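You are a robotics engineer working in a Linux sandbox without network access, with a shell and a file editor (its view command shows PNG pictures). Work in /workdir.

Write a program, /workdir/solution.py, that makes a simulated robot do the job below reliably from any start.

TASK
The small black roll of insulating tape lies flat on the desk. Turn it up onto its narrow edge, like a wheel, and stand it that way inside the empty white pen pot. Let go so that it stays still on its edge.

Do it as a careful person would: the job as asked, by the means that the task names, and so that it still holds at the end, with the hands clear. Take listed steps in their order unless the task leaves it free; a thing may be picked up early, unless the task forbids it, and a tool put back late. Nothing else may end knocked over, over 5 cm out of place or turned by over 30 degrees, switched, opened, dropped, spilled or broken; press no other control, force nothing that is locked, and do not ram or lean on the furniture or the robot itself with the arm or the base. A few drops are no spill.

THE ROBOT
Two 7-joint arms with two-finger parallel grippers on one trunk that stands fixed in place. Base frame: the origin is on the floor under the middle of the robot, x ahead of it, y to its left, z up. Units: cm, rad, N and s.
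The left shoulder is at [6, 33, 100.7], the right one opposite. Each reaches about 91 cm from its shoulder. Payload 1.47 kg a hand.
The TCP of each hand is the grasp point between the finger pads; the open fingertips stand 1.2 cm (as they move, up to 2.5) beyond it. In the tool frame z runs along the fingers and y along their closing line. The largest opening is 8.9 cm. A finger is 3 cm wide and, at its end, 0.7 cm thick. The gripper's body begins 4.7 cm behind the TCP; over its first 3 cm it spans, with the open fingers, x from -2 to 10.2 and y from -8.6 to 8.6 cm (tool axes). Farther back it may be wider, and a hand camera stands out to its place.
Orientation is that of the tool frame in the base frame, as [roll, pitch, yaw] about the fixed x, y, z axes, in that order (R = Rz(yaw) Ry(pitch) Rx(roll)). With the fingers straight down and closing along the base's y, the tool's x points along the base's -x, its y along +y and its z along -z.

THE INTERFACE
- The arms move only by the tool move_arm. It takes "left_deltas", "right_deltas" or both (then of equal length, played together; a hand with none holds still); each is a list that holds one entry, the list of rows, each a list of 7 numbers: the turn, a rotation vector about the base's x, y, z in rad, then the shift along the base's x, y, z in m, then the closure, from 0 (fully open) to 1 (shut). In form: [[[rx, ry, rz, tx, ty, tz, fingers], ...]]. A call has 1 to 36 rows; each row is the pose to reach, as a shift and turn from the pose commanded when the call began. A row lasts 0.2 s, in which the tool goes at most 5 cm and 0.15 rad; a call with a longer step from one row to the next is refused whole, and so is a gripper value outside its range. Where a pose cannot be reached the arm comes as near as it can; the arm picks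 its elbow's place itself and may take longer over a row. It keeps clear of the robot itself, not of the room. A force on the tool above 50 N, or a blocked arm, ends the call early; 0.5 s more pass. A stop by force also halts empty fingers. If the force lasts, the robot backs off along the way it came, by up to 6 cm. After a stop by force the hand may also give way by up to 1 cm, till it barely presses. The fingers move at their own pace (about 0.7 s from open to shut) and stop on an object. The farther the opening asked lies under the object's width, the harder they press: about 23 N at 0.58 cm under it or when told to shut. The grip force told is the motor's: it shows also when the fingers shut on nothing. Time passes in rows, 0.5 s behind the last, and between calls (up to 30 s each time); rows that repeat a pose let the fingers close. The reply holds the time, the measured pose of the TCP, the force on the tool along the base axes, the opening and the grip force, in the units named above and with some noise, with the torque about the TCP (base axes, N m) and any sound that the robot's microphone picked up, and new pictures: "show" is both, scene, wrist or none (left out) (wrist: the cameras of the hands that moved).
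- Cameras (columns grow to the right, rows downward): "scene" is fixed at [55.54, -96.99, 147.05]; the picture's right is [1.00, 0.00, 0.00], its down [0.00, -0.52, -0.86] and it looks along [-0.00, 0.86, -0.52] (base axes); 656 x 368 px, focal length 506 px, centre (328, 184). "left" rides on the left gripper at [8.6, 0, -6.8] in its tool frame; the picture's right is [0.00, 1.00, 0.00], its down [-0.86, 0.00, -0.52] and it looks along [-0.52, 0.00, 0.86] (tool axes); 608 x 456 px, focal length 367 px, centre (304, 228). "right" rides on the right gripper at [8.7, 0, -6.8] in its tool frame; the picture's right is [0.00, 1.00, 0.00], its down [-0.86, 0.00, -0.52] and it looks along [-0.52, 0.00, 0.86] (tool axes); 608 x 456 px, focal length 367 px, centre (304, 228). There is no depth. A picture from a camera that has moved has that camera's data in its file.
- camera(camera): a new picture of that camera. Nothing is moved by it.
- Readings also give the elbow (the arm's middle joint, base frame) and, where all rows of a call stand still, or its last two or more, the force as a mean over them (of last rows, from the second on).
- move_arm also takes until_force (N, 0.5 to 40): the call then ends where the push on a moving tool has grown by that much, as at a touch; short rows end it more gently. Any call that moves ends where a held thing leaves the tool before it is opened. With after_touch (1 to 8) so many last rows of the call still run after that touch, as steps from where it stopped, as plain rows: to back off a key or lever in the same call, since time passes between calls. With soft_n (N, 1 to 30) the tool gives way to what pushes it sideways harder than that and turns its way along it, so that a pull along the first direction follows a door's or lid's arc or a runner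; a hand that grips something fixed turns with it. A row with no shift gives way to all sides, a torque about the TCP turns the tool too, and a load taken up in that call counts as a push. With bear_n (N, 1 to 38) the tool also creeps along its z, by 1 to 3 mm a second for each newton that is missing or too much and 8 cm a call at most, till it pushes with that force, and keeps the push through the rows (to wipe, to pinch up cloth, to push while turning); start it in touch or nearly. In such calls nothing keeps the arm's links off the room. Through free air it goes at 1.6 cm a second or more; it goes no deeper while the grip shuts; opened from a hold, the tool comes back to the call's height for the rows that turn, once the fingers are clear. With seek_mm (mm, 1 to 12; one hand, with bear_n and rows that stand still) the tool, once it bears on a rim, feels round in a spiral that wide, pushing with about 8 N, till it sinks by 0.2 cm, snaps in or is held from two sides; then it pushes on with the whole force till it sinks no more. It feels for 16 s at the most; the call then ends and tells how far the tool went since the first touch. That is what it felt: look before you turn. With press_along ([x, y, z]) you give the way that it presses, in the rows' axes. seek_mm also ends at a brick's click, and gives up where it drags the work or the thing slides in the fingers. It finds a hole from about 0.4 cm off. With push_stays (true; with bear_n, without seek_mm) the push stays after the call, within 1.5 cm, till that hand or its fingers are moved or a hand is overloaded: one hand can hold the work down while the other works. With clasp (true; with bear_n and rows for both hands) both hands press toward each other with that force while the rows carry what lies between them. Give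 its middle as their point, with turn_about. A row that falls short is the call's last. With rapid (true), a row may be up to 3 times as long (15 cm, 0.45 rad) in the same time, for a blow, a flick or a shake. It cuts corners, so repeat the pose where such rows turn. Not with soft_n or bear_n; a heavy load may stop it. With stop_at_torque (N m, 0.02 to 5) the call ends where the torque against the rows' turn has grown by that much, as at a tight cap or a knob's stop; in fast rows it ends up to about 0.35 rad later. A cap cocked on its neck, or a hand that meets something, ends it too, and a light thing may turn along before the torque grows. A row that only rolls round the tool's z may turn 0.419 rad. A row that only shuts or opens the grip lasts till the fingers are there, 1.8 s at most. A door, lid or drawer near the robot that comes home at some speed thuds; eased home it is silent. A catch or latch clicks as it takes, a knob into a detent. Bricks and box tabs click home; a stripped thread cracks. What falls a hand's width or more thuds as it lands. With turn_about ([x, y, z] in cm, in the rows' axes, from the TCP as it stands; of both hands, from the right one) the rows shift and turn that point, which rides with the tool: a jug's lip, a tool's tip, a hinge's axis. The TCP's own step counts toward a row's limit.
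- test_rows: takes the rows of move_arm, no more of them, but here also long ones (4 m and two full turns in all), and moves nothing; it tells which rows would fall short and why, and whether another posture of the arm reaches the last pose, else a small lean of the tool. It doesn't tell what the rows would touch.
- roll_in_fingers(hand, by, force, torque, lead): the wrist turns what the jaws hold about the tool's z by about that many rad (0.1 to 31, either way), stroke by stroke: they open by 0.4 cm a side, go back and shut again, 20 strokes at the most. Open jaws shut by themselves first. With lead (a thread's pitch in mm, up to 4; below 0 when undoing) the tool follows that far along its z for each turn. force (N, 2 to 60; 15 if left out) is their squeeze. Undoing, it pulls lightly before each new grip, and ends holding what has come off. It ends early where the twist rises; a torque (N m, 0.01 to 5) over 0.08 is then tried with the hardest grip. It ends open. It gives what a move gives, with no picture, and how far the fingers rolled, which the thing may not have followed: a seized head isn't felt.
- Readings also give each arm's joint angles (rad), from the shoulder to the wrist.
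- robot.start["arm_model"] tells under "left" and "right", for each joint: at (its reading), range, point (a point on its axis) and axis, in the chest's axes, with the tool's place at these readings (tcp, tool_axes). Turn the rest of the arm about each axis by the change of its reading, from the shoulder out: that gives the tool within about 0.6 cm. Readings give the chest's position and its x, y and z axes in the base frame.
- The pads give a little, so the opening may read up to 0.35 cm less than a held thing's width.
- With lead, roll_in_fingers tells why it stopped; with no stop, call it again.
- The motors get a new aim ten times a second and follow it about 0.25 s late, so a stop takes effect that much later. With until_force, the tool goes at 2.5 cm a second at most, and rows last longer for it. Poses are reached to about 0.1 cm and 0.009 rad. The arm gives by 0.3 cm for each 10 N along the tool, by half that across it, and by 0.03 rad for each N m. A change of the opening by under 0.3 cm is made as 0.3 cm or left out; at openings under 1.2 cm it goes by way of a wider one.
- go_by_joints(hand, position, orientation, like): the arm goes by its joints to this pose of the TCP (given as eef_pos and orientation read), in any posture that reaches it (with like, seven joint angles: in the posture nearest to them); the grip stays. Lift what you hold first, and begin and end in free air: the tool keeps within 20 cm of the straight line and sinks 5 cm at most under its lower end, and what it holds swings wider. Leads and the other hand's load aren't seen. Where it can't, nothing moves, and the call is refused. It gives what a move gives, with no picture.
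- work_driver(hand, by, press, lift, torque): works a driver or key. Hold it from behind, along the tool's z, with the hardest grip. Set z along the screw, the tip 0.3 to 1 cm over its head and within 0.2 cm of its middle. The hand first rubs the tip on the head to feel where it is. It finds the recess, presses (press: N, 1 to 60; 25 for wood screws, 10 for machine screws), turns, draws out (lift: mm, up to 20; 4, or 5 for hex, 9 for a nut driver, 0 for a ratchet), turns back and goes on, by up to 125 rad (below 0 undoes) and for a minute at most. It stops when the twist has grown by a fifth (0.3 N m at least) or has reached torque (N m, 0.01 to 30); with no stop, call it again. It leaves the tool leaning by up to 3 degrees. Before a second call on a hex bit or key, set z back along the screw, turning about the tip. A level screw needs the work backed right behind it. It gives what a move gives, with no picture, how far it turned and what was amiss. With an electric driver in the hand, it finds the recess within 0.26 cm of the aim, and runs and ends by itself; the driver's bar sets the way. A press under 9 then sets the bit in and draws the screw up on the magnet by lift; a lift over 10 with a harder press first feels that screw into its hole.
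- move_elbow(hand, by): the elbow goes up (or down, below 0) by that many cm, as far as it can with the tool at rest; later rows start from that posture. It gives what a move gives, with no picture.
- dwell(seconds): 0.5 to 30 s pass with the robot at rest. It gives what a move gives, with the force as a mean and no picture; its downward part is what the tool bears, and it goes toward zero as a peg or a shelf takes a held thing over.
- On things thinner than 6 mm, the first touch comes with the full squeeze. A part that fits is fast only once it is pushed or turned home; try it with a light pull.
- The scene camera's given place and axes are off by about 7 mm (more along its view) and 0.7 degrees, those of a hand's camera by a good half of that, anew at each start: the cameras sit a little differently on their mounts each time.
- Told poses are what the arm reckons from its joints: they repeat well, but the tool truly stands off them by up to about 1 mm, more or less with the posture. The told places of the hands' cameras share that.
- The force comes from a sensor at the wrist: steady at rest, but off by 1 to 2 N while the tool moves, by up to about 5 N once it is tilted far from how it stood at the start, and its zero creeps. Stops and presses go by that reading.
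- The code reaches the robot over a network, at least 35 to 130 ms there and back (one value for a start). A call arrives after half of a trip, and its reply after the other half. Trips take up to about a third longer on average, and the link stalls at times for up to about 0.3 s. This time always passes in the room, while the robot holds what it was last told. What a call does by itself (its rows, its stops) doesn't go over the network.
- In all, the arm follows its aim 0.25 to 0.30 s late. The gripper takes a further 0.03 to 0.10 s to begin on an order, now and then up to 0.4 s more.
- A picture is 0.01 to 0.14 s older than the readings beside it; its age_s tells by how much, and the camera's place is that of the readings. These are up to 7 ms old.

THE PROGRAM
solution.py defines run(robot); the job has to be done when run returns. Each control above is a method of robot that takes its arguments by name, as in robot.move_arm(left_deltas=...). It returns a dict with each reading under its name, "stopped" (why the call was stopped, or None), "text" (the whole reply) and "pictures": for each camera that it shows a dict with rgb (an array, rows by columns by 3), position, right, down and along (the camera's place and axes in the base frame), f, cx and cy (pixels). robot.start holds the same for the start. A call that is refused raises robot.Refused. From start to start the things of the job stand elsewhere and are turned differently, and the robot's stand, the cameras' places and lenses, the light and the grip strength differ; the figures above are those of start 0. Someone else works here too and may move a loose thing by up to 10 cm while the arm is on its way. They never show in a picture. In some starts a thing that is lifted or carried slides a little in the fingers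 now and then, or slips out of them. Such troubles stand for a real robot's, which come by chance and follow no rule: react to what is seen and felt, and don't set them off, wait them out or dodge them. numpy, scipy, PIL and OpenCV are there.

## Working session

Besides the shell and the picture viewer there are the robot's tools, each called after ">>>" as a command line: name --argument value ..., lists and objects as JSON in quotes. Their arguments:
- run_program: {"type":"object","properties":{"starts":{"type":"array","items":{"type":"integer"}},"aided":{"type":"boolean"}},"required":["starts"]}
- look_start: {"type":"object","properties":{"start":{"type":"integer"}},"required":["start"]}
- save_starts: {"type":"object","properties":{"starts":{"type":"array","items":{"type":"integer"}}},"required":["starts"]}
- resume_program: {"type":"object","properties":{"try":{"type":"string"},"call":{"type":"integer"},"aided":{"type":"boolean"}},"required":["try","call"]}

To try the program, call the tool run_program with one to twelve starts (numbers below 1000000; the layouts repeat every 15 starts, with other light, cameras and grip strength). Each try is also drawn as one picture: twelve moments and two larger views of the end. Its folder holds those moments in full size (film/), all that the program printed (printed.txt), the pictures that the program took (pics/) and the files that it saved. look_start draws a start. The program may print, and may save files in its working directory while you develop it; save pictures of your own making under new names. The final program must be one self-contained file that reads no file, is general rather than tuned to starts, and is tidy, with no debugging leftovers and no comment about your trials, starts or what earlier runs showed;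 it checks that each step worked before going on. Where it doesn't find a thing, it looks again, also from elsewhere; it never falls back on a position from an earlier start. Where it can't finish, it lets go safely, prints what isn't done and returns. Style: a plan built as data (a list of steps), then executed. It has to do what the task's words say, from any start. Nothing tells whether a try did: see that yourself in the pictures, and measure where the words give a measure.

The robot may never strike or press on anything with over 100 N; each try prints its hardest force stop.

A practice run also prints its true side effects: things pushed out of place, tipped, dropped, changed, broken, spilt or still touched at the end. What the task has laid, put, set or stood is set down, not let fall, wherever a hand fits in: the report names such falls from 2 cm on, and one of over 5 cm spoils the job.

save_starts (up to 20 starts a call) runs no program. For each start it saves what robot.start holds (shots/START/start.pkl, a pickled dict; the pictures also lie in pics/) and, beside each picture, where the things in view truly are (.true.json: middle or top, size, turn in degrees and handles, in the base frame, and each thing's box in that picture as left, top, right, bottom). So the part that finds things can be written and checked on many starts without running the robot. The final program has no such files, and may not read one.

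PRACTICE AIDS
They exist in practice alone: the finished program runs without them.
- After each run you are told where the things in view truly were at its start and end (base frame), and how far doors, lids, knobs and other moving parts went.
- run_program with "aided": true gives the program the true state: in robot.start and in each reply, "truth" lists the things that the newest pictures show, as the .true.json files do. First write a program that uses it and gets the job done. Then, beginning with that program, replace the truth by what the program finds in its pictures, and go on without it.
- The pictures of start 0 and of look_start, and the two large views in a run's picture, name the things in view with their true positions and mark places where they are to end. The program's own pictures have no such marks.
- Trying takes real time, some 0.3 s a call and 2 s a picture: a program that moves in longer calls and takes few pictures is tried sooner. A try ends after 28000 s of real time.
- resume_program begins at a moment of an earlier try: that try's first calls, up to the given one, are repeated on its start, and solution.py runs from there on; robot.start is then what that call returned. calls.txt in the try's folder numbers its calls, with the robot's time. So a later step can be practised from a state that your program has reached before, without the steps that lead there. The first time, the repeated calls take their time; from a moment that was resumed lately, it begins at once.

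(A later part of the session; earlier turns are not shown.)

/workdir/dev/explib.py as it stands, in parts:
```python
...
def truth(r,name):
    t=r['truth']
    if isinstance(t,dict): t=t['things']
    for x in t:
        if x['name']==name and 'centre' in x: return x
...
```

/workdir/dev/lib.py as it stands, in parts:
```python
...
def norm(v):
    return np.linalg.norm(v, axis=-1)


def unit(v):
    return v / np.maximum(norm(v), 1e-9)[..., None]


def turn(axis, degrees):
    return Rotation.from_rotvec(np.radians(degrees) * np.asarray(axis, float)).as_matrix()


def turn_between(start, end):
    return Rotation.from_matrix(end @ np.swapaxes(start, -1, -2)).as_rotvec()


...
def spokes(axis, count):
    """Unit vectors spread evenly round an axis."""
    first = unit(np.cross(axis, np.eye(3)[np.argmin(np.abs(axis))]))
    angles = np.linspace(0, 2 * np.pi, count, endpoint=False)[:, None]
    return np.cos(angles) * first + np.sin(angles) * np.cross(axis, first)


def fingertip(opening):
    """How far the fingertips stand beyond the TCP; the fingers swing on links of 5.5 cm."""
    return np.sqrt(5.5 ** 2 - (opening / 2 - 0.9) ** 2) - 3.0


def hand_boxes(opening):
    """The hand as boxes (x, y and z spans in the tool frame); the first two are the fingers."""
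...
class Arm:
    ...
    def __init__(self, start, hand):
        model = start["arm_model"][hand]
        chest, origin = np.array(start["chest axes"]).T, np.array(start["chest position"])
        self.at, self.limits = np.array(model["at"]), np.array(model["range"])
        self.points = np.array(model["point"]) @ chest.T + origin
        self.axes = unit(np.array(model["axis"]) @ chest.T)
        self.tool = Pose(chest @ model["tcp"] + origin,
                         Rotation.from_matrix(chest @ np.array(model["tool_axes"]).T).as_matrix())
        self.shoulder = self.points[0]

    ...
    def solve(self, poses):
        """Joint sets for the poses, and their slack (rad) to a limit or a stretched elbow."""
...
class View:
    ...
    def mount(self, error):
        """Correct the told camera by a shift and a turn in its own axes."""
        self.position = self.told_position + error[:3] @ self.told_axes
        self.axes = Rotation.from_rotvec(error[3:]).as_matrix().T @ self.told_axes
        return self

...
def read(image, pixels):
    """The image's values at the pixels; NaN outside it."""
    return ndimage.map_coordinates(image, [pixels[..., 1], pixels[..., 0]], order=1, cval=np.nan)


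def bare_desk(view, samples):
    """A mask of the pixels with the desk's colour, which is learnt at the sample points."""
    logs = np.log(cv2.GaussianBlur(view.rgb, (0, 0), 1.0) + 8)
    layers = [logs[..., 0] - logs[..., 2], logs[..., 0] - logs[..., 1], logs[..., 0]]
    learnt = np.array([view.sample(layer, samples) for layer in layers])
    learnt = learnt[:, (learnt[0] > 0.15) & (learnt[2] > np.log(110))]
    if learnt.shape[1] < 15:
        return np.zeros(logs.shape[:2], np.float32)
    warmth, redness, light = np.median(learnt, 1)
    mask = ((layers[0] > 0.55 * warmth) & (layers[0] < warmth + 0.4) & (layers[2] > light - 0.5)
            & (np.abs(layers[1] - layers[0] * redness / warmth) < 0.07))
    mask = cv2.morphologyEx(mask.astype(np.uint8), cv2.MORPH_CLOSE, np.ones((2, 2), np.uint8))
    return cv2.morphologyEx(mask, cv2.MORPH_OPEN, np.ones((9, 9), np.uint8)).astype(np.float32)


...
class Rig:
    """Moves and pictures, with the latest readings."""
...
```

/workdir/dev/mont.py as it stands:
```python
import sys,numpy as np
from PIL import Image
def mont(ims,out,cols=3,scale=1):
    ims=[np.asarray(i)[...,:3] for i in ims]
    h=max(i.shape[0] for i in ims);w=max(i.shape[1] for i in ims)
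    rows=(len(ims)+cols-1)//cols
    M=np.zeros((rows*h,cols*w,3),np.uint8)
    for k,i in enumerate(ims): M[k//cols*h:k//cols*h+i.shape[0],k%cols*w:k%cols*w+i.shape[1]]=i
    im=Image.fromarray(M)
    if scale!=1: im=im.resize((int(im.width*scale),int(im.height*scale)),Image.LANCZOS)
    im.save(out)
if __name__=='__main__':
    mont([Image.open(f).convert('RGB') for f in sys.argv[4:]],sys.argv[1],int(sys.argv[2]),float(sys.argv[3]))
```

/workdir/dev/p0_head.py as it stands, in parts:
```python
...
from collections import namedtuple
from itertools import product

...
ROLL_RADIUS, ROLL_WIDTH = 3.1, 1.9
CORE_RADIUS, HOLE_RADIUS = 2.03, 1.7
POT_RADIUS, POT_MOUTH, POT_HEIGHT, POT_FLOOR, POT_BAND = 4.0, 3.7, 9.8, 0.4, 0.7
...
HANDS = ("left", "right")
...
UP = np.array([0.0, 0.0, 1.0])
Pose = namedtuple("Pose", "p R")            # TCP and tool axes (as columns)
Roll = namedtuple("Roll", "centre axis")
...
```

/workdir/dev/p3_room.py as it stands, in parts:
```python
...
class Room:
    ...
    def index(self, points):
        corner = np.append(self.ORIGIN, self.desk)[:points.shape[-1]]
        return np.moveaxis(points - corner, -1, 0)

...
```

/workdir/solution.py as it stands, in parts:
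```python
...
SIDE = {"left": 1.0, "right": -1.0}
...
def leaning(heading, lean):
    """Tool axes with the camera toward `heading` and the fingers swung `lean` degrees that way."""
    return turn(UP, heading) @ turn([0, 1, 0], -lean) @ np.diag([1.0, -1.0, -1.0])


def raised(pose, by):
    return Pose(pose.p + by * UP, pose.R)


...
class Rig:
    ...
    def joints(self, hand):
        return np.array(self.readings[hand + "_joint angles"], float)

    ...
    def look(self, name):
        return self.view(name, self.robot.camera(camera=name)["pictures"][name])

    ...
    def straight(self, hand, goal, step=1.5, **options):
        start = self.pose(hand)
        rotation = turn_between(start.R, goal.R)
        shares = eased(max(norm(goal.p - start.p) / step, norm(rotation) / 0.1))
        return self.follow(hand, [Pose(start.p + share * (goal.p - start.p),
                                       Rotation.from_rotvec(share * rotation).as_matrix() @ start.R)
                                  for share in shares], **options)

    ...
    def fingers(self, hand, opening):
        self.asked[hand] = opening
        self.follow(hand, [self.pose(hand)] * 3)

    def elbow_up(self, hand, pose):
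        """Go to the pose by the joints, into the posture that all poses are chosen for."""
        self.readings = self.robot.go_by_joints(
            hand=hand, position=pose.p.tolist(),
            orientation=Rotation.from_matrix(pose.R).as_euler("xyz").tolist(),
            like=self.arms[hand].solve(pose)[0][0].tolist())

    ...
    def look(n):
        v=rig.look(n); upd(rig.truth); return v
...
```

View /workdir/v.png

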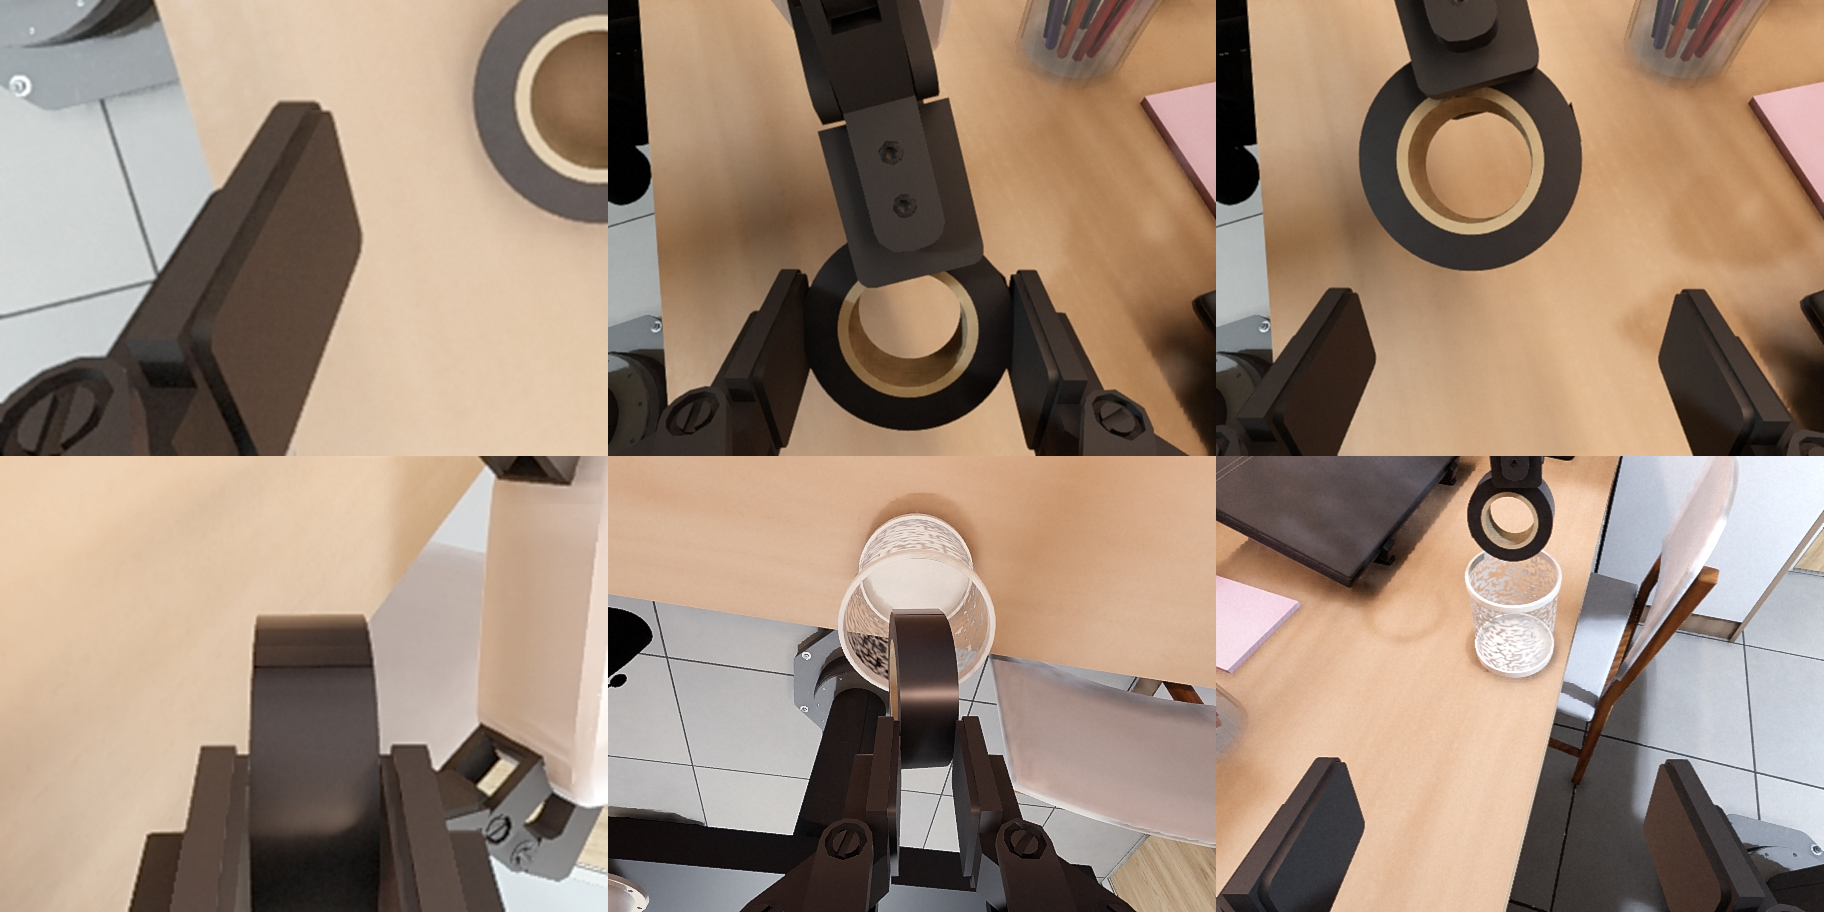

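```bash
cd /workdir; cat > dev/p2_vision.py <<'EOF'
# ---------------------------------------------------------------- pictures

class View:
    """One picture with its camera; `hands` holds (pose, opening) of each hand at that moment."""

    def __init__(self, name, picture, hands):
        self.name, self.hands = name, hands
        self.rgb = cv2.GaussianBlur(np.asarray(picture["rgb"], np.float32), (0, 0), 0.7)
        self.red, self.white = self.rgb[..., 0], self.rgb.min(2)
        self.told_position = np.array(picture["position"], float)
        self.told_axes = np.array([picture["right"], picture["down"], picture["along"]], float)
        self.f, self.middle = picture["f"], np.array([picture["cx"], picture["cy"]]) - 0.5
        self.mount(np.zeros(6))

    def mount(self, error):
        """Correct the told camera by a shift and a turn in its own axes."""
        self.position = self.told_position + error[:3] @ self.told_axes
        self.axes = Rotation.from_rotvec(error[3:]).as_matrix().T @ self.told_axes
        return self

    def from_hand(self, hand):
        """The same view with that hand's tool frame in place of the base frame."""
        p, R = self.hands[hand][0]
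        view = copy(self)
        view.position, view.told_position = (self.position - p) @ R, (self.told_position - p) @ R
        view.axes, view.told_axes = self.axes @ R, self.told_axes @ R
        view.hands = {name: (Pose((pose.p - p) @ R, R.T @ pose.R), opening)
                      for name, (pose, opening) in self.hands.items()}
        return view

    def project(self, points):
        local = (points - self.position) @ self.axes.T
        return self.middle + self.f * local[..., :2] / np.maximum(local[..., 2:], 1e-3)

    def ray(self, pixels):
        flat = (np.asarray(pixels) - self.middle) / self.f
        return unit(flat @ self.axes[:2] + self.axes[2])

    def sample(self, image, points):
        return read(image, self.project(points))

    def sees(self, points):
        """Which points lie in the picture and behind neither hand."""
        seen = np.isfinite(self.sample(self.red, points))
        for name, (pose, opening) in self.hands.items():
            boxes = np.sort(hand_boxes(opening)[:8 if name == self.name else None], 2) + [-0.1, 0.1]
            eye, rays = (self.position - pose.p) @ pose.R, (points - self.position) @ pose.R + 1e-9
            spans = np.sort((boxes - eye[:, None]) / rays[..., None, :, None], -1)
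            enter, leave = spans[..., 0].max(-1), spans[..., 1].min(-1)
            seen &= ~((enter < leave) & (enter < 1.1) & (leave > 0)).any(-1)
        return seen


def read(image, pixels):
    """The image's values at the pixels; NaN outside it."""
    return ndimage.map_coordinates(image, [pixels[..., 1], pixels[..., 0]], order=1, cval=np.nan)


def bare_desk(view, samples):
    """A mask of the pixels with the desk's colour, which is learnt at the sample points."""
    logs = np.log(cv2.GaussianBlur(view.rgb, (0, 0), 1.0) + 8)
    layers = [logs[..., 0] - logs[..., 2], logs[..., 0] - logs[..., 1], logs[..., 0]]
    learnt = np.array([view.sample(layer, samples) for layer in layers])
    learnt = learnt[:, (learnt[0] > 0.15) & (learnt[2] > np.log(110))]
    if learnt.shape[1] < 15:
        return np.zeros(logs.shape[:2], np.float32)
    warmth, redness, light = np.median(learnt, 1)
    mask = ((layers[0] > 0.55 * warmth) & (layers[0] < warmth + 0.4) & (layers[2] > light - 0.5)
            & (np.abs(layers[1] - layers[0] * redness / warmth) < 0.07))
    mask = cv2.morphologyEx(mask.astype(np.uint8), cv2.MORPH_CLOSE, np.ones((2, 2), np.uint8))
    return cv2.morphologyEx(mask, cv2.MORPH_OPEN, np.ones((9, 9), np.uint8)).astype(np.float32)


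# ---------------------------------------------------------------- fitting outlines

def edge(points, along, brighter):
    """Edge samples as rows of (point, direction of the edge, direction toward its brighter side)."""
    return np.stack(np.broadcast_arrays(points, along, brighter), 1)


def match_edges(view, image, edges, reach):
    """For the edges in sight: point, normal in the picture, and offset and contrast of the edge found."""
    points, along, brighter = np.moveaxis(edges[view.sees(edges[:, 0])], 1, 0)
    pixels = view.project(points)
    normals = unit(view.project(points + 0.01 * along) - pixels) @ [[0, 1], [-1, 0]]
    normals *= np.sign(((view.project(points + 0.01 * brighter) - pixels) * normals).sum(1))[:, None]
    offsets = np.arange(-reach - 1.5, reach + 1.6, 0.5)
    profile = read(image, pixels[:, None] + offsets[:, None] * normals[:, None])
    rise, offsets = np.nan_to_num(profile[:, 4:] - profile[:, :-4]), offsets[2:-2]
    peak = 1 + np.argmax((rise * np.exp(-0.5 * (offsets / reach) ** 2))[:, 1:-1], 1)
    before, at, after = (rise[np.arange(len(peak)), peak + k] for k in (-1, 0, 1))
    between = np.clip(0.25 * (after - before) / np.maximum(2 * at - before - after, 1e-3), -0.5, 0.5)
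    return points, normals, offsets[peak] + between, at


def align(outline, frame, views, layer, spread, reaches):
    """Move a frame till its outline lies on the views' edges; gives it and the share that does.

    `spread` is the doubt about the frame given: three shifts (cm) and three turns (rad).
    """
    first, stiffness, share = frame, 1 / np.array(spread, float) ** 2, 0.0
    for reach in reaches:
        rates, offsets, weights = [], [], []
        for view in views:
            points, normals, found, contrast = match_edges(view, getattr(view, layer), outline(frame, view), reach)
            motions = list(np.eye(3)) + [np.cross(axis, points - frame.p) for axis in np.eye(3)]
            rates.append(np.column_stack([
                ((view.project(points + 1e-4 * motion) - view.project(points)) * normals).sum(1) / 1e-4
                for motion in motions]))
            offsets.append(found)
            weights.append(np.clip((contrast - 4) / 16, 0, 1))
        rates, offsets, weights = np.vstack(rates), np.hstack(offsets), np.hstack(weights)
        if weights.sum() < 10:
            return frame, 0.0
        moved = np.append(frame.p - first.p, turn_between(first.R, frame.R))
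        step = np.zeros(6)
        for tolerance in np.geomspace(reach, 0.5, 6):
            trust = weights / (1 + ((offsets - rates @ step) / tolerance) ** 2) ** 2
            step = np.linalg.solve(rates.T * trust @ rates + np.diag(stiffness),
                                   rates.T @ (trust * offsets) - stiffness * moved)
        frame = Pose(frame.p + step[:3], Rotation.from_rotvec(step[3:]).as_matrix() @ frame.R)
        share = np.mean((np.abs(offsets - rates @ step) < 1.2) & (weights > 0.2))
    return frame, share


def drum_outline(centre, axis, radius, width, eye, count):
    """The silhouette of a short cylinder that is darker than what lies round it."""
    radial = spokes(axis, count)
    side_shows = radial @ (eye - centre) > radius
    parts = []
    for face in (axis, -axis):
        rim = edge(centre + width / 2 * face + radius * radial, np.cross(axis, radial), radial + face)
        parts.append(rim[side_shows != (face @ (eye - centre) > width / 2)])
    toward = (eye - centre) - axis * (axis @ (eye - centre))
    if norm(toward) > 2 * radius:
        for sign in (1, -1):
            out = turn(axis, sign * np.degrees(np.arccos(radius / norm(toward)))) @ unit(toward)
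            parts.append(edge(centre + radius * out + np.outer(np.linspace(-0.4, 0.4, 10) * width, axis), axis, out))
    return np.vstack(parts)


# ---------------------------------------------------------------- the hand cameras' mounts

# Straight edges of a finger's silhouette: two ends (from the middle of the pad's tip) and the way out.
FINGER_EDGES = [((-1.0, 0.0, -0.10), (1.0, 0.0, -0.10), (0, -1, 1)),
                ((-1.50, 0.0, -3.0), (-1.50, 0.0, -0.7), (-1, -1, 0)),
                ((1.60, 0.65, -1.4), (1.60, 0.65, -0.6), (1, 1, 0)),
                ((1.475, 0.28, -0.17), (1.475, 0.58, -0.17), (1, 0, 1))]


def finger_outline(frame, view):
    opening = view.hands[view.name][1]
    tip = np.array([0, opening / 2, fingertip(opening)])
    finger = np.vstack([edge(tip + np.linspace(a, b, 10), np.subtract(b, a), out) for a, b, out in FINGER_EDGES])
    both = np.vstack([finger, finger * [1, -1, 1]])
    both[:, 0] -= view.position
    both = both @ frame.R.T
    both[:, 0] += frame.p
    return both


def find_mount(views):
    """How a hand's camera truly sits, from where its fingers show; None if they don't stand out."""
    views = [view.from_hand(view.name).mount(np.zeros(6)) for view in views]
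    told = Pose(views[-1].position, np.eye(3))
    shifts = np.array(list(product(np.arange(-1.2, 1.21, 0.1), repeat=3)))
    contrast = -10 * norm(shifts)
    for view in views:
        points, _, out = np.moveaxis(finger_outline(told, view)[2::5], 1, 0)
        outside, inside = (view.sample(view.red, points + shifts[:, None] + gap * out) for gap in (0.07, -0.07))
        contrast += np.clip(np.nan_to_num(outside - inside), -10, 50).mean(1) / len(views)
    frame, share = align(finger_outline, Pose(told.p + shifts[np.argmax(contrast)], told.R), views, "red",
                         [1.0] * 3 + [0.02] * 3, (6, 3, 2, 2))
    if share < 0.5:
        return None
    axes = views[-1].axes
    return np.append(axes @ frame.R.T @ (told.p - frame.p), -axes @ turn_between(told.R, frame.R))


# ---------------------------------------------------------------- finding the roll

def roll_outline(frame, view):
    axis = frame.R[:, 2]
    parts = [drum_outline(frame.p, axis, ROLL_RADIUS, ROLL_WIDTH, view.position, 72)]
    face, radial = axis * np.sign(axis @ (view.position - frame.p)), spokes(axis, 72)
    middle = frame.p + ROLL_WIDTH / 2 * face
    if face @ unit(view.position - middle) > 0.25:
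        parts.append(edge(middle + CORE_RADIUS * radial, np.cross(axis, radial), -radial))
    return np.vstack(parts)


def fit_roll(roll, views, spread, reaches=(5, 3, 2)):
    across = spokes(roll.axis, 4)
    frame = Pose(roll.centre, np.column_stack([across[0], across[1], roll.axis]))
    frame, share = align(roll_outline, frame, views, "red", spread, reaches)
    return Roll(frame.p, frame.R[:, 2]), share


def shows_roll(view, roll):
    """Whether the view has a pale core in a dark ring where that roll's face would be."""
    face, radial = roll.axis * np.sign(roll.axis @ (view.position - roll.centre)), spokes(roll.axis, 36)
    rings = [roll.centre + ROLL_WIDTH / 2 * face + radius * radial
             for radius in ((CORE_RADIUS + HOLE_RADIUS) / 2, CORE_RADIUS + 0.4, ROLL_RADIUS - 0.4)]
    core, inner, outer = (view.sample(view.red, ring) for ring in rings)
    seen = view.sees(rings[0]) & view.sees(rings[2])
    return seen.mean() > 0.45 and np.mean((core > 1.15 * np.maximum(inner, outer) + 10)[seen]) > 0.75


def core_sightings(view):
    """Pale ellipses on dark ground, each as the face's centre and its two possible normals."""
    found = []
    for level in range(45, 210, 15):
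        contours = cv2.findContours((view.red > level).astype(np.uint8), cv2.RETR_LIST, cv2.CHAIN_APPROX_NONE)[0]
        for contour in contours:
            if not 24 <= len(contour) <= 900 or cv2.contourArea(contour, True) > 0:
                continue
            hull = cv2.convexHull(contour)
            if len(hull) < 8:
                continue
            middle, (short, long), angle = cv2.fitEllipse(hull)
            if short < max(5, 0.3 * long) or abs(cv2.contourArea(hull) / (np.pi / 4 * short * long) - 1) > 0.12:
                continue
            round_it = spokes(UP, 24)[:, :2] * [short / 2 + 0.3, long / 2 + 0.3] @ turn(UP, angle)[:2, :2].T
            pale, dark = (read(view.red, middle + scale * round_it) for scale in (0.9, 1.25))
            if np.mean(pale > 1.2 * dark + 12) < 0.75:
                continue
            rays = view.ray(middle + round_it)
            ray = unit(rays.mean(0))
            spreads, directions = np.linalg.eigh(np.cov(rays.T, bias=True))
            centre = view.position + ray * CORE_RADIUS / np.sqrt(2 * spreads[2])
            slant = np.degrees(np.arccos(np.sqrt(spreads[1] / spreads[2])))
            if all(norm(centre - other) > 0.05 * norm(centre - view.position) for other, _ in found):
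                found.append((centre, [turn(directions[:, 2], sign * slant) @ -ray for sign in (1, -1)]))
    return found


def at_height(view, point, height):
    """Where the camera's ray through the point has that height."""
    ray = point - view.position
    return view.position + ray * (height - view.position[2]) / ray[2]


def find_roll(views, desk=None):
    """The roll, lying or (once the desk's height is known) standing; None if no view shows it."""
    guesses = []
    for view in views:
        for face, normals in core_sightings(view):
            top = face if desk is None else at_height(view, face, desk + ROLL_WIDTH)
            guesses.append((view, Roll(top - ROLL_WIDTH / 2 * UP, UP)))
            for normal in [] if desk is None else normals:
                axis = unit(normal * [1, 1, 0] + 1e-6 * np.eye(3)[0])
                guesses.append((view, Roll(at_height(view, face, desk + ROLL_RADIUS) - ROLL_WIDTH / 2 * axis, axis)))
    spread, found = [9, 9, 9 if desk is None else 0.3, 1e-4, 1e-4, 0.5], []
    for view, guess in guesses:
        roll, share = fit_roll(guess, [view], spread)
        if share > 0.65 and shows_roll(view, roll):
            found.append((share * np.sqrt(view.f / norm(roll.centre - view.position)), view, roll))
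    if not found:
        return None
    roll = max(found, key=lambda entry: entry[0])[2]
    agreeing = [view for view in views
                if any(view is other and norm(seen.centre - roll.centre) < 5 for _, other, seen in found)]
    return fit_roll(roll, trusted(agreeing), spread)[0]


def trusted(views):
    """The hands' views, which are the more exact ones, if there are any."""
    return [view for view in views if view.name in HANDS] or views


# ---------------------------------------------------------------- finding the pot

def pot_outline(frame, view):
    """The edges of the white band round the pot's mouth."""
    band, radial = frame.p + (POT_HEIGHT - POT_BAND / 2) * UP, spokes(UP, 90)
    far = np.where(radial @ (view.position - band) < POT_RADIUS, 1.0, -1.0)[:, None] * UP
    along = np.cross(UP, radial)
    return np.vstack([edge(band + POT_RADIUS * radial + POT_BAND / 2 * far, along, -radial - far),
                      edge(band + POT_MOUTH * radial - POT_BAND / 2 * far, along, radial + far)])


def pot_likeness(view, feet):
    """For each place: how much a white hoop shows at the pot's height, over a white floor."""
    size = int(1.6 * view.f / np.median(norm(feet - view.position))) | 1
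    hoops = cv2.morphologyEx(view.white, cv2.MORPH_TOPHAT, cv2.getStructuringElement(cv2.MORPH_ELLIPSE, (size, size)))
    whiteness = (np.clip((view.white / (view.rgb.max(2) + 1) - 0.7) / 0.12, 0, 1)
                 * np.clip((view.white - 100) / 50, 0, 1))
    rim = feet[:, None] + (POT_HEIGHT - POT_BAND / 2) * UP + (POT_RADIUS + POT_MOUTH) / 2 * spokes(UP, 20)
    floor = feet[:, None] + POT_FLOOR * UP + np.vstack([radius * spokes(UP, 6) for radius in (1.5, 3.2)])
    return (np.nan_to_num(view.sample(np.clip(hoops / 25, 0, 1) * whiteness, rim)).mean(1)
            * np.nan_to_num(view.sample(whiteness, floor)).mean(1))


def find_pot(views, desk, near=None):
    """The middle of the pot's foot; None if no view shows it."""
    low, high = ((35, -55), (105, 55)) if near is None else (near[:2] - 14, near[:2] + 14)
    grid = np.mgrid[low[0]:high[0]:0.3, low[1]:high[1]:0.3].reshape(2, -1).T
    feet = np.column_stack([grid, np.full(len(grid), desk)])
    spread, found = [3, 3, 0.1, 1e-4, 1e-4, 1e-4], []
    for view in views:
        likeness = pot_likeness(view, feet)
        frame, share = align(pot_outline, Pose(feet[np.argmax(likeness)], np.eye(3)), [view], "white", spread, (4, 2, 2))
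        if likeness.max() > 0.3 and share > 0.45:
            found.append((share * likeness.max() * (2 if view.name in HANDS else 1), view, frame))
    if not found:
        return None
    frame = max(found, key=lambda entry: entry[0])[2]
    agreeing = [view for _, view, other in found if norm(other.p - frame.p) < 1.5]
    return align(pot_outline, frame, trusted(agreeing), "white", spread, (3, 2))[0].p


EOF
sed -i 's/^from itertools import product$/from copy import copy\nfrom itertools import product/' dev/p0_head.py
cat > dev/data.py <<'EOF'
import pickle,glob,json,os
os.system('cat /workdir/dev/p[0-5]_*.py > /workdir/dev/lib.py')
from lib import *
import lib
from mont import mont
np.set_printoptions(precision=2,suppress=True,linewidth=200)
def tr(truth):
    o={}
    for t in truth or []:
        if t['name']=='insulating tape' and 'centre' in t:
            o['roll']=np.array(t['centre'])+[0,0,0.05*(t['centre'][2]==76.9)]; o['tilt']=t['tilt']
        if t['name']=='pen pot': o['pot']=np.array((t.get('centre') or t['top'])[:2]+[76.])
    return o
def load_run(d,mounted=False):
    V=[]
    for s in pickle.load(open(d+'/shots.pkl','rb')):
        v=View(s['name'],s['pic'],{h:(Pose(*x[0]),x[1]) for h,x in s['hands'].items()}); v.tag=s['tag']; v.truth=tr(s['truth']); V.append(v)
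        if mounted: v.mount(s['mount'])
    return V
def load_start(i):
    s=pickle.load(open(f'/workdir/shots/{i}/start.pkl','rb'))
    class R: start=s
    rig=Rig(R); V=[rig.view(n,p) for n,p in s['pictures'].items()]
    T=sum([json.load(open(f'/workdir/shots/{i}/pics/000_{c}.true.json'))['things'] for c in ('scene','left','right')],[])
    for v in V: v.truth=tr(T); v.tag='start'
    return rig,V
def draw(v,edges,k=1):
    im=cv2.resize(v.rgb.astype('u1'),None,fx=k,fy=k,interpolation=cv2.INTER_CUBIC)
    for p in v.project(edges[:,0]):
        if np.abs(p).max()<3000: cv2.circle(im,tuple(int(round(x)) for x in (p+.5)*k-.5),1,(0,255,0),-1)
    return im
EOF
cat > dev/t_start.py <<'EOF'
from data import *
import time,sys
for i in eval(sys.argv[1]):
    rig,V=load_start(i); t0=time.time()
    r=find_roll(V); T=V[0].truth
    per=[None if (x:=find_roll([v])) is None else round(float(norm(x.centre-T['roll'])),1) for v in V]
    p=find_pot(V,76. if r is None else r.centre[2]-.95)
    perp=[None if (x:=find_pot([v],76.)) is None else round(float(norm(x-T['pot'])),1) for v in V]
    print(i,None if r is None else r.centre-T['roll'],per,None if p is None else p-T['pot'],perp,round(time.time()-t0,1))
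EOF
cd dev; python t_start.py 'range(15)'
```

```text
0 [-0.02  0.15 -0.25] [2.2, 0.3, None] [ 2.43  2.57 -0.22] [3.2, None, 0.3] 1.4
1 [-0.1   0.12  0.06] [0.7, 0.2, None] [-0.08  0.15  0.3 ] [0.7, 0.3, 0.5] 1.2
2 [ 0.56 -0.3  -1.13] [1.8, 1.3, None] [ 0.46 -0.13 -1.09] [1.4, 1.4, 0.6] 1.2
3 [ 0.38 -0.84 -0.45] [0.5, None, 1.0] [-0.49  0.26 -0.37] [0.5, 0.9, None] 1.2
4 [ 0.54 -0.25 -0.44] [1.8, 0.7, None] [-0.15  0.18 -0.88] [0.4, None, 0.9] 1.2
5 [ 0.89  0.36 -0.4 ] [2.1, 0.4, 1.5] [ 0.68  0.34 -0.14] [0.9, None, 0.6] 1.3
6 [-0.49  0.47  0.17] [0.7, None, None] [-1.02  0.38  0.22] [1.3, None, 0.8] 1.2
7 [-0.28 -0.69 -0.1 ] [1.9, 128.6, 0.8] [ 0.21  0.67 -0.01] [0.6, None, None] 1.2
8 [ 1.06 -0.98 -0.95] [1.0, None, 1.7] [ 1.53 -0.99 -0.91] [1.0, 0.8, 0.6] 1.3
9 [-1.37  0.38 -0.87] [1.7, None, None] [ 1.43 -0.62 -0.83] [1.3, 0.3, 0.3] 1.3
10 [-0.56 -0.14 -0.17] [2.0, 0.6, None] [ 0.01 -0.01  0.13] [1.6, None, 0.3] 1.2
11 [ 0.98 -0.34 -0.97] [1.7, 1.4, None] [-0.8  -1.09 -0.93] [0.9, None, 0.6] 1.0
12 [ 0.42  0.24 -0.3 ] [0.9, 0.5, 0.7] [ 0.7  -0.71 -0.24] [1.1, None, 0.5] 1.1
13 [ 0.07 -0.17  0.04] [1.5, 0.2, None] [1.74 0.37 0.08] [0.4, None, 1.8] 1.1
14 [-0.2  -0.33  0.66] [2.2, 0.4, 0.8] [-0.12 -0.51  0.43] [1.7, 0.3, 0.6] 1.3
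```

```bash
cd /workdir/dev; cat > t_cal.py <<'EOF'
from data import *
import sys
for d in sorted(glob.glob(sys.argv[1])):
    V=load_run(d); print(d)
    for h in HANDS:
        vs=[v for v in V if v.name==h and v.tag in('start','survey')]
        m=find_mount(vs); print(' ',h,None if m is None else (m[:3],np.degrees(m[3:])))
        if m is None: continue
        for v in V:
            if v.name==h: v.mount(m)
        for v in V:
            if v.name!=h: continue
            o=''
            if v.tag in('start','survey','hover','down') and 'roll' in v.truth:
                r=find_roll([v]); o+=' roll '+str(None if r is None else r.centre-v.truth['roll'])
            if v.tag in('start','survey','over','out') and 'pot' in v.truth:
                p=find_pot([v],76.,v.truth['pot']); o+=' pot '+str(None if p is None else p-v.truth['pot'])
            if o: print('     ',v.tag,o)
EOF
python t_cal.py '../runs/006_start[036]'
```

```text
../runs/006_start0
  left None
  right (array([ 0.11,  0.44, -0.01]), array([ 0.17, -0.11,  0.14]))
      start  roll [ 0.25  0.15 -0.13] pot None
      survey  roll [-0.19  0.04  0.16] pot None
      hover  roll [-0.1   0.1   0.33]
      down  roll [-0.14  0.14  0.34]
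      over  pot None
../runs/006_start3
  left (array([ 0.49, -0.1 ,  0.07]), array([-0.09, -0.07, -0.16]))
      start  roll [ 0.37 -0.33 -0.43] pot None
      survey  roll [-0.06  0.13 -0.09] pot None
      hover  roll [0.01 0.03 0.03]
      down  roll [-0.02  0.03  0.01]
      over  pot [-0.14  0.32  0.24]
      out  pot [-0.17  0.47  0.43]
  right (array([-0.41,  0.43, -0.26]), array([-0.1 ,  0.01,  0.03]))
      start  roll None pot [-0.19 -0.14  0.11]
      survey  roll [ 0.05 -0.01 -0.19] pot None
      over  pot None
      out  pot [0.08 0.04 0.24]
../runs/006_start6
  left None
  right (array([ 0.14,  0.09, -0.84]), array([ 0.1 , -0.28, -0.06]))
      start  roll None pot None
      survey  roll [-0.02  0.1  -0.16] pot [-0.09  0.31  0.02]
      hover  roll [-0.04  0.06 -0.16]
      down  roll [-0.05  0.05 -0.17]
```

```bash
cd /workdir; cat > dev/cal_main.py <<'EOF'
def run(robot):
    rig=Rig(robot)
    def get(tr,name): return np.array([t['centre'] for t in tr if t['name']==name and 'centre' in t][0])
    T=get(robot.start['truth'],'insulating tape'); P=get(robot.start['truth'],'pen pot')
    park={h:Pose(np.array([58,30*SIDE[h],104.]),leaning(-30*SIDE[h],33)) for h in HANDS}
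    for h in HANDS: rig.elbow_up(h,park[h])
    cam=np.array([8.6,0,-6.8]); al=np.array([-0.45,0,0.893])
    for h in HANDS:
        s=-SIDE[h]
        for tag,X,lst in (('pot',P+[0,0,5],((0,30,26,8.9),(70,25,19,6.2),(150,-5,19,8.9),(-60,10,20,3.4))),('roll',T,((20,35,30,8.9),(60,40,20,8.9),(10,20,15,7.8),(-20,35,22,2.0)))):
            _TAG[0]=tag
            for k,(hd,ln,d,w) in enumerate(lst):
                R=leaning(s*hd,ln); g=Pose(X-R@(cam+al*d),R)
                if rig.arms[h].solve(g)[1][0]<0: continue
                try: rig.elbow_up(h,g)
                except robot.Refused as e: print('refused',h,tag,k); continue
                rig.fingers(h,w); rig.look(h)
        rig.straight(h,raised(rig.pose(h),12))
        rig.straight(h,Pose(np.array([66,-s*14,97.]),leaning(s*85,60)),step=3); q=rig.joints(h); p=rig.pose(h); t=rig.readings['time']; e=rig.readings[h+'_elbow']
        rig.readings=robot.move_elbow(hand=h,by=15)
        print(h,np.round(q,1),e[2],np.round(rig.joints(h),1),rig.readings[h+'_elbow'][2],np.round(rig.pose(h).p-p.p,2),round(rig.readings['time']-t,1),rig.readings['stopped'])
        rig.elbow_up(h,park[h])
EOF
cat dev/p[0-5]_*.py dev/cal_main.py dev/dbg.py > solution.py
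```

```text
(no output)
```

>>> run_program --starts '[1,12,14]' --aided true

```text
start 1: the program ran to its end; ended at 91 s after 52 calls; force stops 0; side effects: none; picture: runs/007_start1/film.png
truly, at the start (base frame, cm): insulating tape middle [62.6, -17.7, 76.9], turned 38.0 degrees; pen pot top [62.5, 11.9, 76.4], turned 70.0 degrees; pen pot middle [62.5, 11.9, 80.9], turned 70.0 degrees
truly, at the end (base frame, cm): insulating tape middle [62.6, -17.7, 76.9], turned 38.0 degrees; pen pot top [62.5, 11.9, 76.4], turned 70.0 degrees; pen pot middle [62.5, 11.9, 80.9], turned 70.0 degrees; keyboard number pad zero key middle [77.1, 39.1, 77.8], slid to -0.0 (shut 0.0, open 0.2); keyboard number pad three key middle [79.0, 36.3, 77.8], slid to -0.0 (shut 0.0, open 0.2); keyboard number pad two key middle [79.0, 38.2, 77.8], slid to -0.0 (shut 0.0, open 0.2); keyboard forward arrow key middle [77.0, 42.8, 77.8], slid to -0.0 (shut 0.0, open 0.2); keyboard number pad one key middle [79.0, 40.1, 77.8], slid to -0.0 (shut 0.0, open 0.2); keyboard number pad six key middle [80.9, 36.4, 77.8], slid to -0.0 (shut 0.0, open 0.2); keyboard down arrow key middle [77.0, 44.7, 77.8], slid to -0.0 (shut 0.0, open 0.2); keyboard number pad five key middle [80.9, 38.3, 77.8], slid to -0.0 (shut 0.0, open 0.2); grey laptop lid middle [87.1, -35.6, 83.5], turned to -0.0 degrees (shut 0.0, open 100.0); keyboard number pad four key middle [80.9, 40.2, 77.8], slid to -0.0 (shut 0.0, open 0.2); keyboard back arrow key middle [77.0, 46.6, 77.8], slid to -0.0 (shut 0.0, open 0.2); keyboard plus key middle [82.9, 34.5, 77.8], slid to -0.0 (shut 0.0, open 0.2); keyboard up arrow key middle [78.9, 44.7, 77.8], slid to -0.0 (shut 0.0, open 0.2)
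truly, parts that move: keyboard number pad zero key slides from 0 (shut) to 2 (open) mm: -0 at the start, -0 to -0 on the way, -0 at the end; keyboard number pad three key slides from 0 (shut) to 2 (open) mm: -0 at the start, -0 to -0 on the way, -0 at the end; keyboard number pad two key slides from 0 (shut) to 2 (open) mm: -0 at the start, -0 to -0 on the way, -0 at the end; keyboard forward arrow key slides from 0 (shut) to 2 (open) mm: -0 at the start, -0 to -0 on the way, -0 at the end; keyboard number pad one key slides from 0 (shut) to 2 (open) mm: -0 at the start, -0 to -0 on the way, -0 at the end; keyboard number pad six key slides from 0 (shut) to 2 (open) mm: -0 at the start, -0 to -0 on the way, -0 at the end; keyboard down arrow key slides from 0 (shut) to 2 (open) mm: -0 at the start, -0 to -0 on the way, -0 at the end; keyboard number pad five key slides from 0 (shut) to 2 (open) mm: -0 at the start, -0 to -0 on the way, -0 at the end
left [-1.   1.4  1.6  1.8 -0.8  0.7 -0.8] 104.81 [-0.9  0.8  1.2  1.9  0.4  0.6 -1.5] 119.51 [0.03 0.03 0.02] 1.9 None
right [ 0.2  0.5 -0.3  1.6  1.3  1.3 -2.1] 123.81 [ 0.2  0.5 -0.3  1.6  1.3  1.3 -2.1] 123.81 [ 0.01  0.   -0.01] 1.0 None

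start 12: the program ran to its end; ended at 83 s after 49 calls; force stops 0; side effects: none; picture: runs/007_start12/film.png
truly, at the start (base frame, cm): insulating tape middle [64.2, -14.2, 76.9], turned -62.0 degrees; pen pot top [70.9, 6.4, 76.4], turned 9.0 degrees; pen pot middle [70.9, 6.4, 80.9], turned 9.0 degrees; grey laptop lid middle [92.1, -30.6, 83.5], turned to -0.0 degrees (shut 0.0, open 100.0); grey laptop middle [93.8, -30.7, 82.7], turned -92.0 degrees; laptop stand middle [92.8, -30.6, 80.9], turned -92.0 degrees
truly, at the end (base frame, cm): insulating tape middle [65.9, -19.2, 76.9], turned -61.0 degrees; pen pot top [70.9, 6.4, 76.4], turned 9.0 degrees; pen pot middle [70.9, 6.4, 80.9], turned 9.0 degrees; keyboard number pad zero key middle [82.1, 44.2, 77.8], slid to -0.0 (shut 0.0, open 0.2); keyboard number pad three key middle [84.0, 41.3, 77.8], slid to -0.0 (shut 0.0, open 0.2); keyboard number pad two key middle [84.0, 43.2, 77.8], slid to -0.0 (shut 0.0, open 0.2); keyboard forward arrow key middle [82.0, 47.8, 77.8], slid to -0.0 (shut 0.0, open 0.2); grey laptop lid middle [92.1, -30.6, 83.5], turned to -0.0 degrees (shut 0.0, open 100.0); keyboard number pad one key middle [84.0, 45.1, 77.8], slid to -0.0 (shut 0.0, open 0.2); keyboard number pad six key middle [85.9, 41.4, 77.8], slid to -0.0 (shut 0.0, open 0.2); keyboard number pad five key middle [85.9, 43.3, 77.8], slid to -0.0 (shut 0.0, open 0.2); keyboard down arrow key middle [82.0, 49.7, 77.8], slid to -0.0 (shut 0.0, open 0.2); keyboard plus key middle [87.9, 39.5, 77.8], slid to -0.0 (shut 0.0, open 0.2); keyboard number pad four key middle [85.9, 45.2, 77.8], slid to -0.0 (shut 0.0, open 0.2); fineliner pen middle [87.1, 8.2, 84.7], turned 143.0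 degrees; keyboard number pad nine key middle [87.8, 41.4, 77.8], slid to -0.0 (shut 0.0, open 0.2)
truly, parts that move: grey laptop lid turns from 0 (shut) to 100 (open) degrees: -0 at the start, -0 to -0 on the way, -0 at the end; keyboard number pad zero key slides from 0 (shut) to 2 (open) mm: -0 at the start, -0 to -0 on the way, -0 at the end; keyboard number pad three key slides from 0 (shut) to 2 (open) mm: -0 at the start, -0 to -0 on the way, -0 at the end; keyboard number pad two key slides from 0 (shut) to 2 (open) mm: -0 at the start, -0 to -0 on the way, -0 at the end; keyboard forward arrow key slides from 0 (shut) to 2 (open) mm: -0 at the start, -0 to -0 on the way, -0 at the end; keyboard number pad one key slides from 0 (shut) to 2 (open) mm: -0 at the start, -0 to -0 on the way, -0 at the end; keyboard number pad six key slides from 0 (shut) to 2 (open) mm: -0 at the start, -0 to -0 on the way, -0 at the end; keyboard number pad five key slides from 0 (shut) to 2 (open) mm: -0 at the start, -0 to -0 on the way, -0 at the end
left [-1.   1.3  1.5  1.8 -0.4  0.7 -1.1] 109.3 [-0.5  0.5  0.7  1.8  0.9  0.9 -1.9] 123.91 [0.06 0.07 0.04] 1.9 None
right [-0.1  0.5  0.1  1.6  1.1  1.2 -2. ] 124.11 [-0.1  0.5  0.1  1.6  1.1  1.2 -2. ] 124.11 [0.   0.01 0.  ] 0.9 None

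start 14: the program ran to its end; ended at 92 s after 52 calls; force stops 0; side effects: none; picture: runs/007_start14/film.png
truly, at the start (base frame, cm): insulating tape middle [63.5, -17.9, 76.9], turned -167.0 degrees; pen pot top [62.6, 8.5, 76.4], turned -10.0 degrees; pen pot middle [62.6, 8.5, 80.9], turned -10.0 degrees
truly, at the end (base frame, cm): insulating tape middle [63.5, -17.9, 76.9], turned -167.0 degrees; pen pot top [62.6, 8.5, 76.4], turned -10.0 degrees; pen pot middle [62.6, 8.5, 80.9], turned -10.0 degrees; grey laptop lid middle [92.1, -35.6, 83.5], turned to -0.0 degrees (shut 0.0, open 100.0); grey laptop middle [93.8, -35.7, 82.7], turned -92.0 degrees; laptop stand middle [92.8, -35.6, 80.9], turned -92.0 degrees; fineliner pen middle [87.1, 3.2, 84.7], turned 143.0 degrees; fineliner pen middle [88.6, 4.3, 85.0], turned 107.0 degrees; fineliner pen middle [86.6, 1.4, 84.4], turned 179.0 degrees
truly, parts that move: keyboard down arrow key slides from 0 (shut) to 2 (open) mm: -0 at the start, -0 to -0 on the way, -0 at the end; keyboard back arrow key slides from 0 (shut) to 2 (open) mm: -0 at the start, -0 to -0 on the way, -0 at the end; keyboard second control key slides from 0 (shut) to 2 (open) mm: -0 at the start, -0 to -0 on the way, -0 at the end; keyboard menu key slides from 0 (shut) to 2 (open) mm: -0 at the start, -0 to -0 on the way, -0 at the end; keyboard second shift key slides from 0 (shut) to 2 (open) mm: -0 at the start, -0 to -0 on the way, -0 at the end; keyboard altgr key slides from 0 (shut) to 2 (open) mm: -0 at the start, -0 to -0 on the way, -0 at the end; keyboard enter key slides from 0 (shut) to 2 (open) mm: -0 at the start, -0 to -0 on the way, -0 at the end; keyboard question mark key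 slides from 0 (shut) to 2 (open) mm: -0 at the start, -0 to -0 on the way, -0 at the end
left [-1.   1.3  1.5  1.9 -0.9  0.5 -0.6] 107.49 [-0.8  0.7  1.2  2.   0.6  0.4 -1.6] 122.38 [ 0.   -0.01 -0.19] 2.1 None
right [ 0.2  0.5 -0.2  1.6  1.2  1.3 -2.1] 123.9 [ 0.2  0.5 -0.2  1.6  1.2  1.3 -2.1] 123.9 [0.01 0.   0.02] 1.0 None
```

```bash
cd /workdir/dev; cat > bundle.py <<'EOF'
from data import *
from scipy.optimize import least_squares
runs=[load_run(d) for d in sorted(glob.glob('../runs/007_*'))+sorted(glob.glob('../runs/006_start[036]'))]
V=[]
for k,r in enumerate(runs):
    for v in r:
        if v.name in HANDS and v.tag in('pot','roll','survey','hover','down'): v.cam=(k,v.name); V.append(v)
cams=sorted({v.cam for v in V if sum(w.cam==v.cam for w in V)>2}); V=[v for v in V if v.cam in cams]
names='padtip padx platex platey topz core rollr potr mouth band pady poth'.split()
g0=np.array([-.1,-1.5,1.6,.65,-.17,2.03,3.1,4.0,3.7,.7,0,9.8])
def setg(g):
    lib.FINGER_EDGES=[((-1.0,g[10],g[0]),(1.0,g[10],g[0]),(0,-1,1)),((g[1],g[10],-3.0),(g[1],g[10],-.7),(-1,-1,0)),((g[2],g[3],-1.4),(g[2],g[3],-.6),(1,1,0)),((1.475,.28,g[4]),(1.475,.58,g[4]),(1,0,1))]
    lib.CORE_RADIUS,lib.ROLL_RADIUS,lib.POT_RADIUS,lib.POT_MOUTH,lib.POT_BAND=g[5:10]; lib.POT_HEIGHT=g[11]
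M=np.array([find_mount([v for v in V if v.cam==c]) for c in cams]); g=g0.copy(); M0=M.copy()
def outl(v,kind):
    if kind=='f':
        w=v.from_hand(v.name); return w,finger_outline(Pose(w.position,np.eye(3)),w),w.red
    if kind=='r': return v,roll_outline(Pose(v.truth['roll'],np.eye(3)),v),v.red
    return v,pot_outline(Pose(v.truth['pot'],np.eye(3)),v),v.white
for reach in (6,4,3,2.5,2.5):
    Js=[];rs=[];ws=[];ks=[]
    for v in V:
        ci=cams.index(v.cam)
        for kind in 'frp':
            if kind=='r' and 'roll' not in v.truth or kind=='p' and 'pot' not in v.truth: continue
            setg(g); v.mount(M[ci]); w,E,im=outl(v,kind); sel=w.sees(E[:,0]) if kind!='f' else np.ones(len(E),bool)
            if sel.sum()<20: continue
            w2=copy(w); w2.hands={}; sel&=w2.sees(E[:,0])
            P,N,off,con=match_edges(w2,im,E[sel],reach); px=w.project(P); J=np.zeros((len(P),len(g)+6*len(cams)))
            for j in range(len(g)):
                gg=g.copy(); gg[j]+=1e-6; setg(gg); J[:,j]=((w.project(outl(v,kind)[1][sel,0])-px)*N).sum(1)/1e-6
            setg(g)
            for j in range(6):
                m=M[ci].copy(); m[j]+=1e-6; w2.mount(m); J[:,len(g)+6*ci+j]=((w2.project(P)-px)*N).sum(1)/1e-6
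            Js.append(J);rs.append(off);ws.append(np.clip((con-4)/16,0,1)*(1 if kind=='f' else .25));ks+= [kind]*len(P)
    J=np.vstack(Js);r=np.hstack(rs);w=np.hstack(ws);ks=np.array(ks);s=np.zeros(J.shape[1])
    pr=np.r_[np.ones(len(g))*1,np.tile([1,1,1,2500,2500,2500],len(cams))]
    for tol in np.geomspace(reach,1.2,6):
        t=w/(1+((r-J@s)/tol)**2)**2; s=np.linalg.solve(J.T*t@J+np.diag(pr),J.T@(t*r))
    g+=s[:len(g)]; M+=s[len(g):].reshape(-1,6); e=np.abs(r-J@s)
    print({k:round(float(np.median(e[(ks==k)&(w>.1)])),2) for k in 'frp'})
print(dict(zip(names,np.round(g,3).tolist())))
setg(g)
for c,m in zip(cams,M):
    f=find_mount([v for v in V if v.cam==c]); print(c,m[:3],np.degrees(m[3:]),'finger-only diff',(f-m)[:3],np.degrees((f-m)[3:]))
EOF
python - <<'EOF'
s=open('p2_vision.py').read()
s=s.replace('''    points, along, brighter = np.moveaxis(edges[view.sees(edges[:, 0])], 1, 0)''','''    points, along, brighter = np.moveaxis(edges, 1, 0)''')
s=s.replace('"""For the edges in sight: point,','"""For each edge sample: its point, its')
s=s.replace('''        parts.append(edge(middle + CORE_RADIUS * radial, np.cross(axis, radial), -radial))
    return np.vstack(parts)''','''        parts.append(edge(middle + CORE_RADIUS * radial, np.cross(axis, radial), -radial))
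    return in_sight(view, parts)''')
s=s.replace('''    return np.vstack([edge(band + POT_RADIUS * radial + POT_BAND / 2 * far, along, -radial - far),
                      edge(''','''    return in_sight(view, [edge(band + POT_RADIUS * radial + POT_BAND / 2 * far, along, -radial - far),
                           edge(''')
s=s.replace('''def match_edges(''','''def in_sight(view, parts):
    edges = np.vstack(parts)
    return edges[view.sees(edges[:, 0])]


def match_edges(''')
open('p2_vision.py','w').write(s)
EOF
python bundle.py
cat > chair.py <<'EOF'
from data import *
off={0:(0,0),1:(0,0),2:(0,5),3:(5,10),6:(10,5),7:(0,0),10:(5,10),11:(0,5),12:(5,5),14:(5,0)}
G=np.moveaxis(np.mgrid[10:66:2.,20:80:2.,80:130:1.],0,-1); bad=np.zeros(G.shape[:3])
for i,o in off.items():
    rig,V=load_start(i)
    for v in V:
        if v.name=='right':continue
        P=G+[*o,0]; s=v.sample(v.red,P); bad+=(s>70)&v.sees(P)
occ=bad<=1
H=np.where(occ,G[...,2],0).max(2).astype(int)
print('y',G[0,4:20,0,1].astype(int))
for x,row in zip(G[:,0,0,0],H): print(int(x),row[4:20])
EOF
python chair.py
```

```text
y [28 30 32 34 36 38 40 42 44 46 48 50 52 54 56 58]
10 [129 129 129 129 129 129 129 129 129 129 129 129 129 129 129 129]
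12 [129 129 129 129 129 129 129 129 129 129 129 129 129 129 129 129]
14 [129 129 129 129 129 129 129 129 129 129 129 129 129 129 129 129]
16 [129 129 129 129 129 129 129 129 129 129 129 129 129 129 129 129]
18 [129 129 129 129 129 129 129 129 129 129 129 129 129 129 129 129]
20 [129 129 129 129 129 129 129 129 129 129 129 129 129 129 129 129]
22 [129 129 129 129 129 129 129 129 129 129 129 129 129 129 129 129]
24 [129 129 129 129 129 129 129 129 129 129 129 129 129 129 129 129]
26 [129 129 129 129 129 129 129 129 129 129 129 129 129 129 129 129]
28 [129 129 129 129 129 129 129 129 129 129 129 129 129 129 129 129]
30 [129 129 129 129 129 129 129 129 129 129 129 129 129 129 129 129]
32 [129 129 129 129 129 129 129 129 129 129 129 129 129 129 129 129]
34 [129 129 129 129 129 129 129 129 129 129 129 129 129 129 129 129]
36 [129 129 129 129 129 129 129 129 129 129 129 129 129 129 129 129]
38 [129 129 129 129 129 129 129 129 129 129 129 129 129 129 129 129]
40 [129 129 129 129 129 129 129 129 129 129 129 129 129 129 129 129]
42 [129 129 129 129 129 129 129 129 129 129 129 129 129 129 129 129]
44 [129 129 129 129 129 129 129 129 129 129 129 129 129 129 129 129]
46 [129 129 129 129 129 129 129 129 129 129 129 129 129 129 129 129]
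48 [129 129 129 129 129 129 129 129 129 129 129 129 129 129 129 129]
50 [129 129 129 129 129 129 129 129 129 129 129 129 129 129 129 129]
52 [129 129 129 129 129 129 129 129 129 129 129 129 129 129 129 129]
54 [129 129 129 129 129 129 129 129 129 129 129 129 129 129 129 129]
56 [129 129 129 129 129 129 129 129 129 129 129 129 129 129 129 129]
58 [129 129 129 129 129 129 129 129 129 129 129 129 129 129 129 129]
60 [129 129 129 129 129 129 129 129 129 129 129 129 129 129 129 129]
62 [129 129 129 129 129 129 129 129 129 129 129 129 129 129 129 129]
64 [129 129 129 129 129 129 129 129 129 129 129 129 129 129 129 129]Traceback (most recent call last):
  File "/workdir/dev/bundle.py", line 14, in <module>
    M=np.array([find_mount([v for v in V if v.cam==c]) for c in cams]); g=g0.copy(); M0=M.copy()
ValueError: setting an array element with a sequence. The requested array has an inhomogeneous shape after 1 dimensions. The detected shape was (9,) + inhomogeneous part.
```

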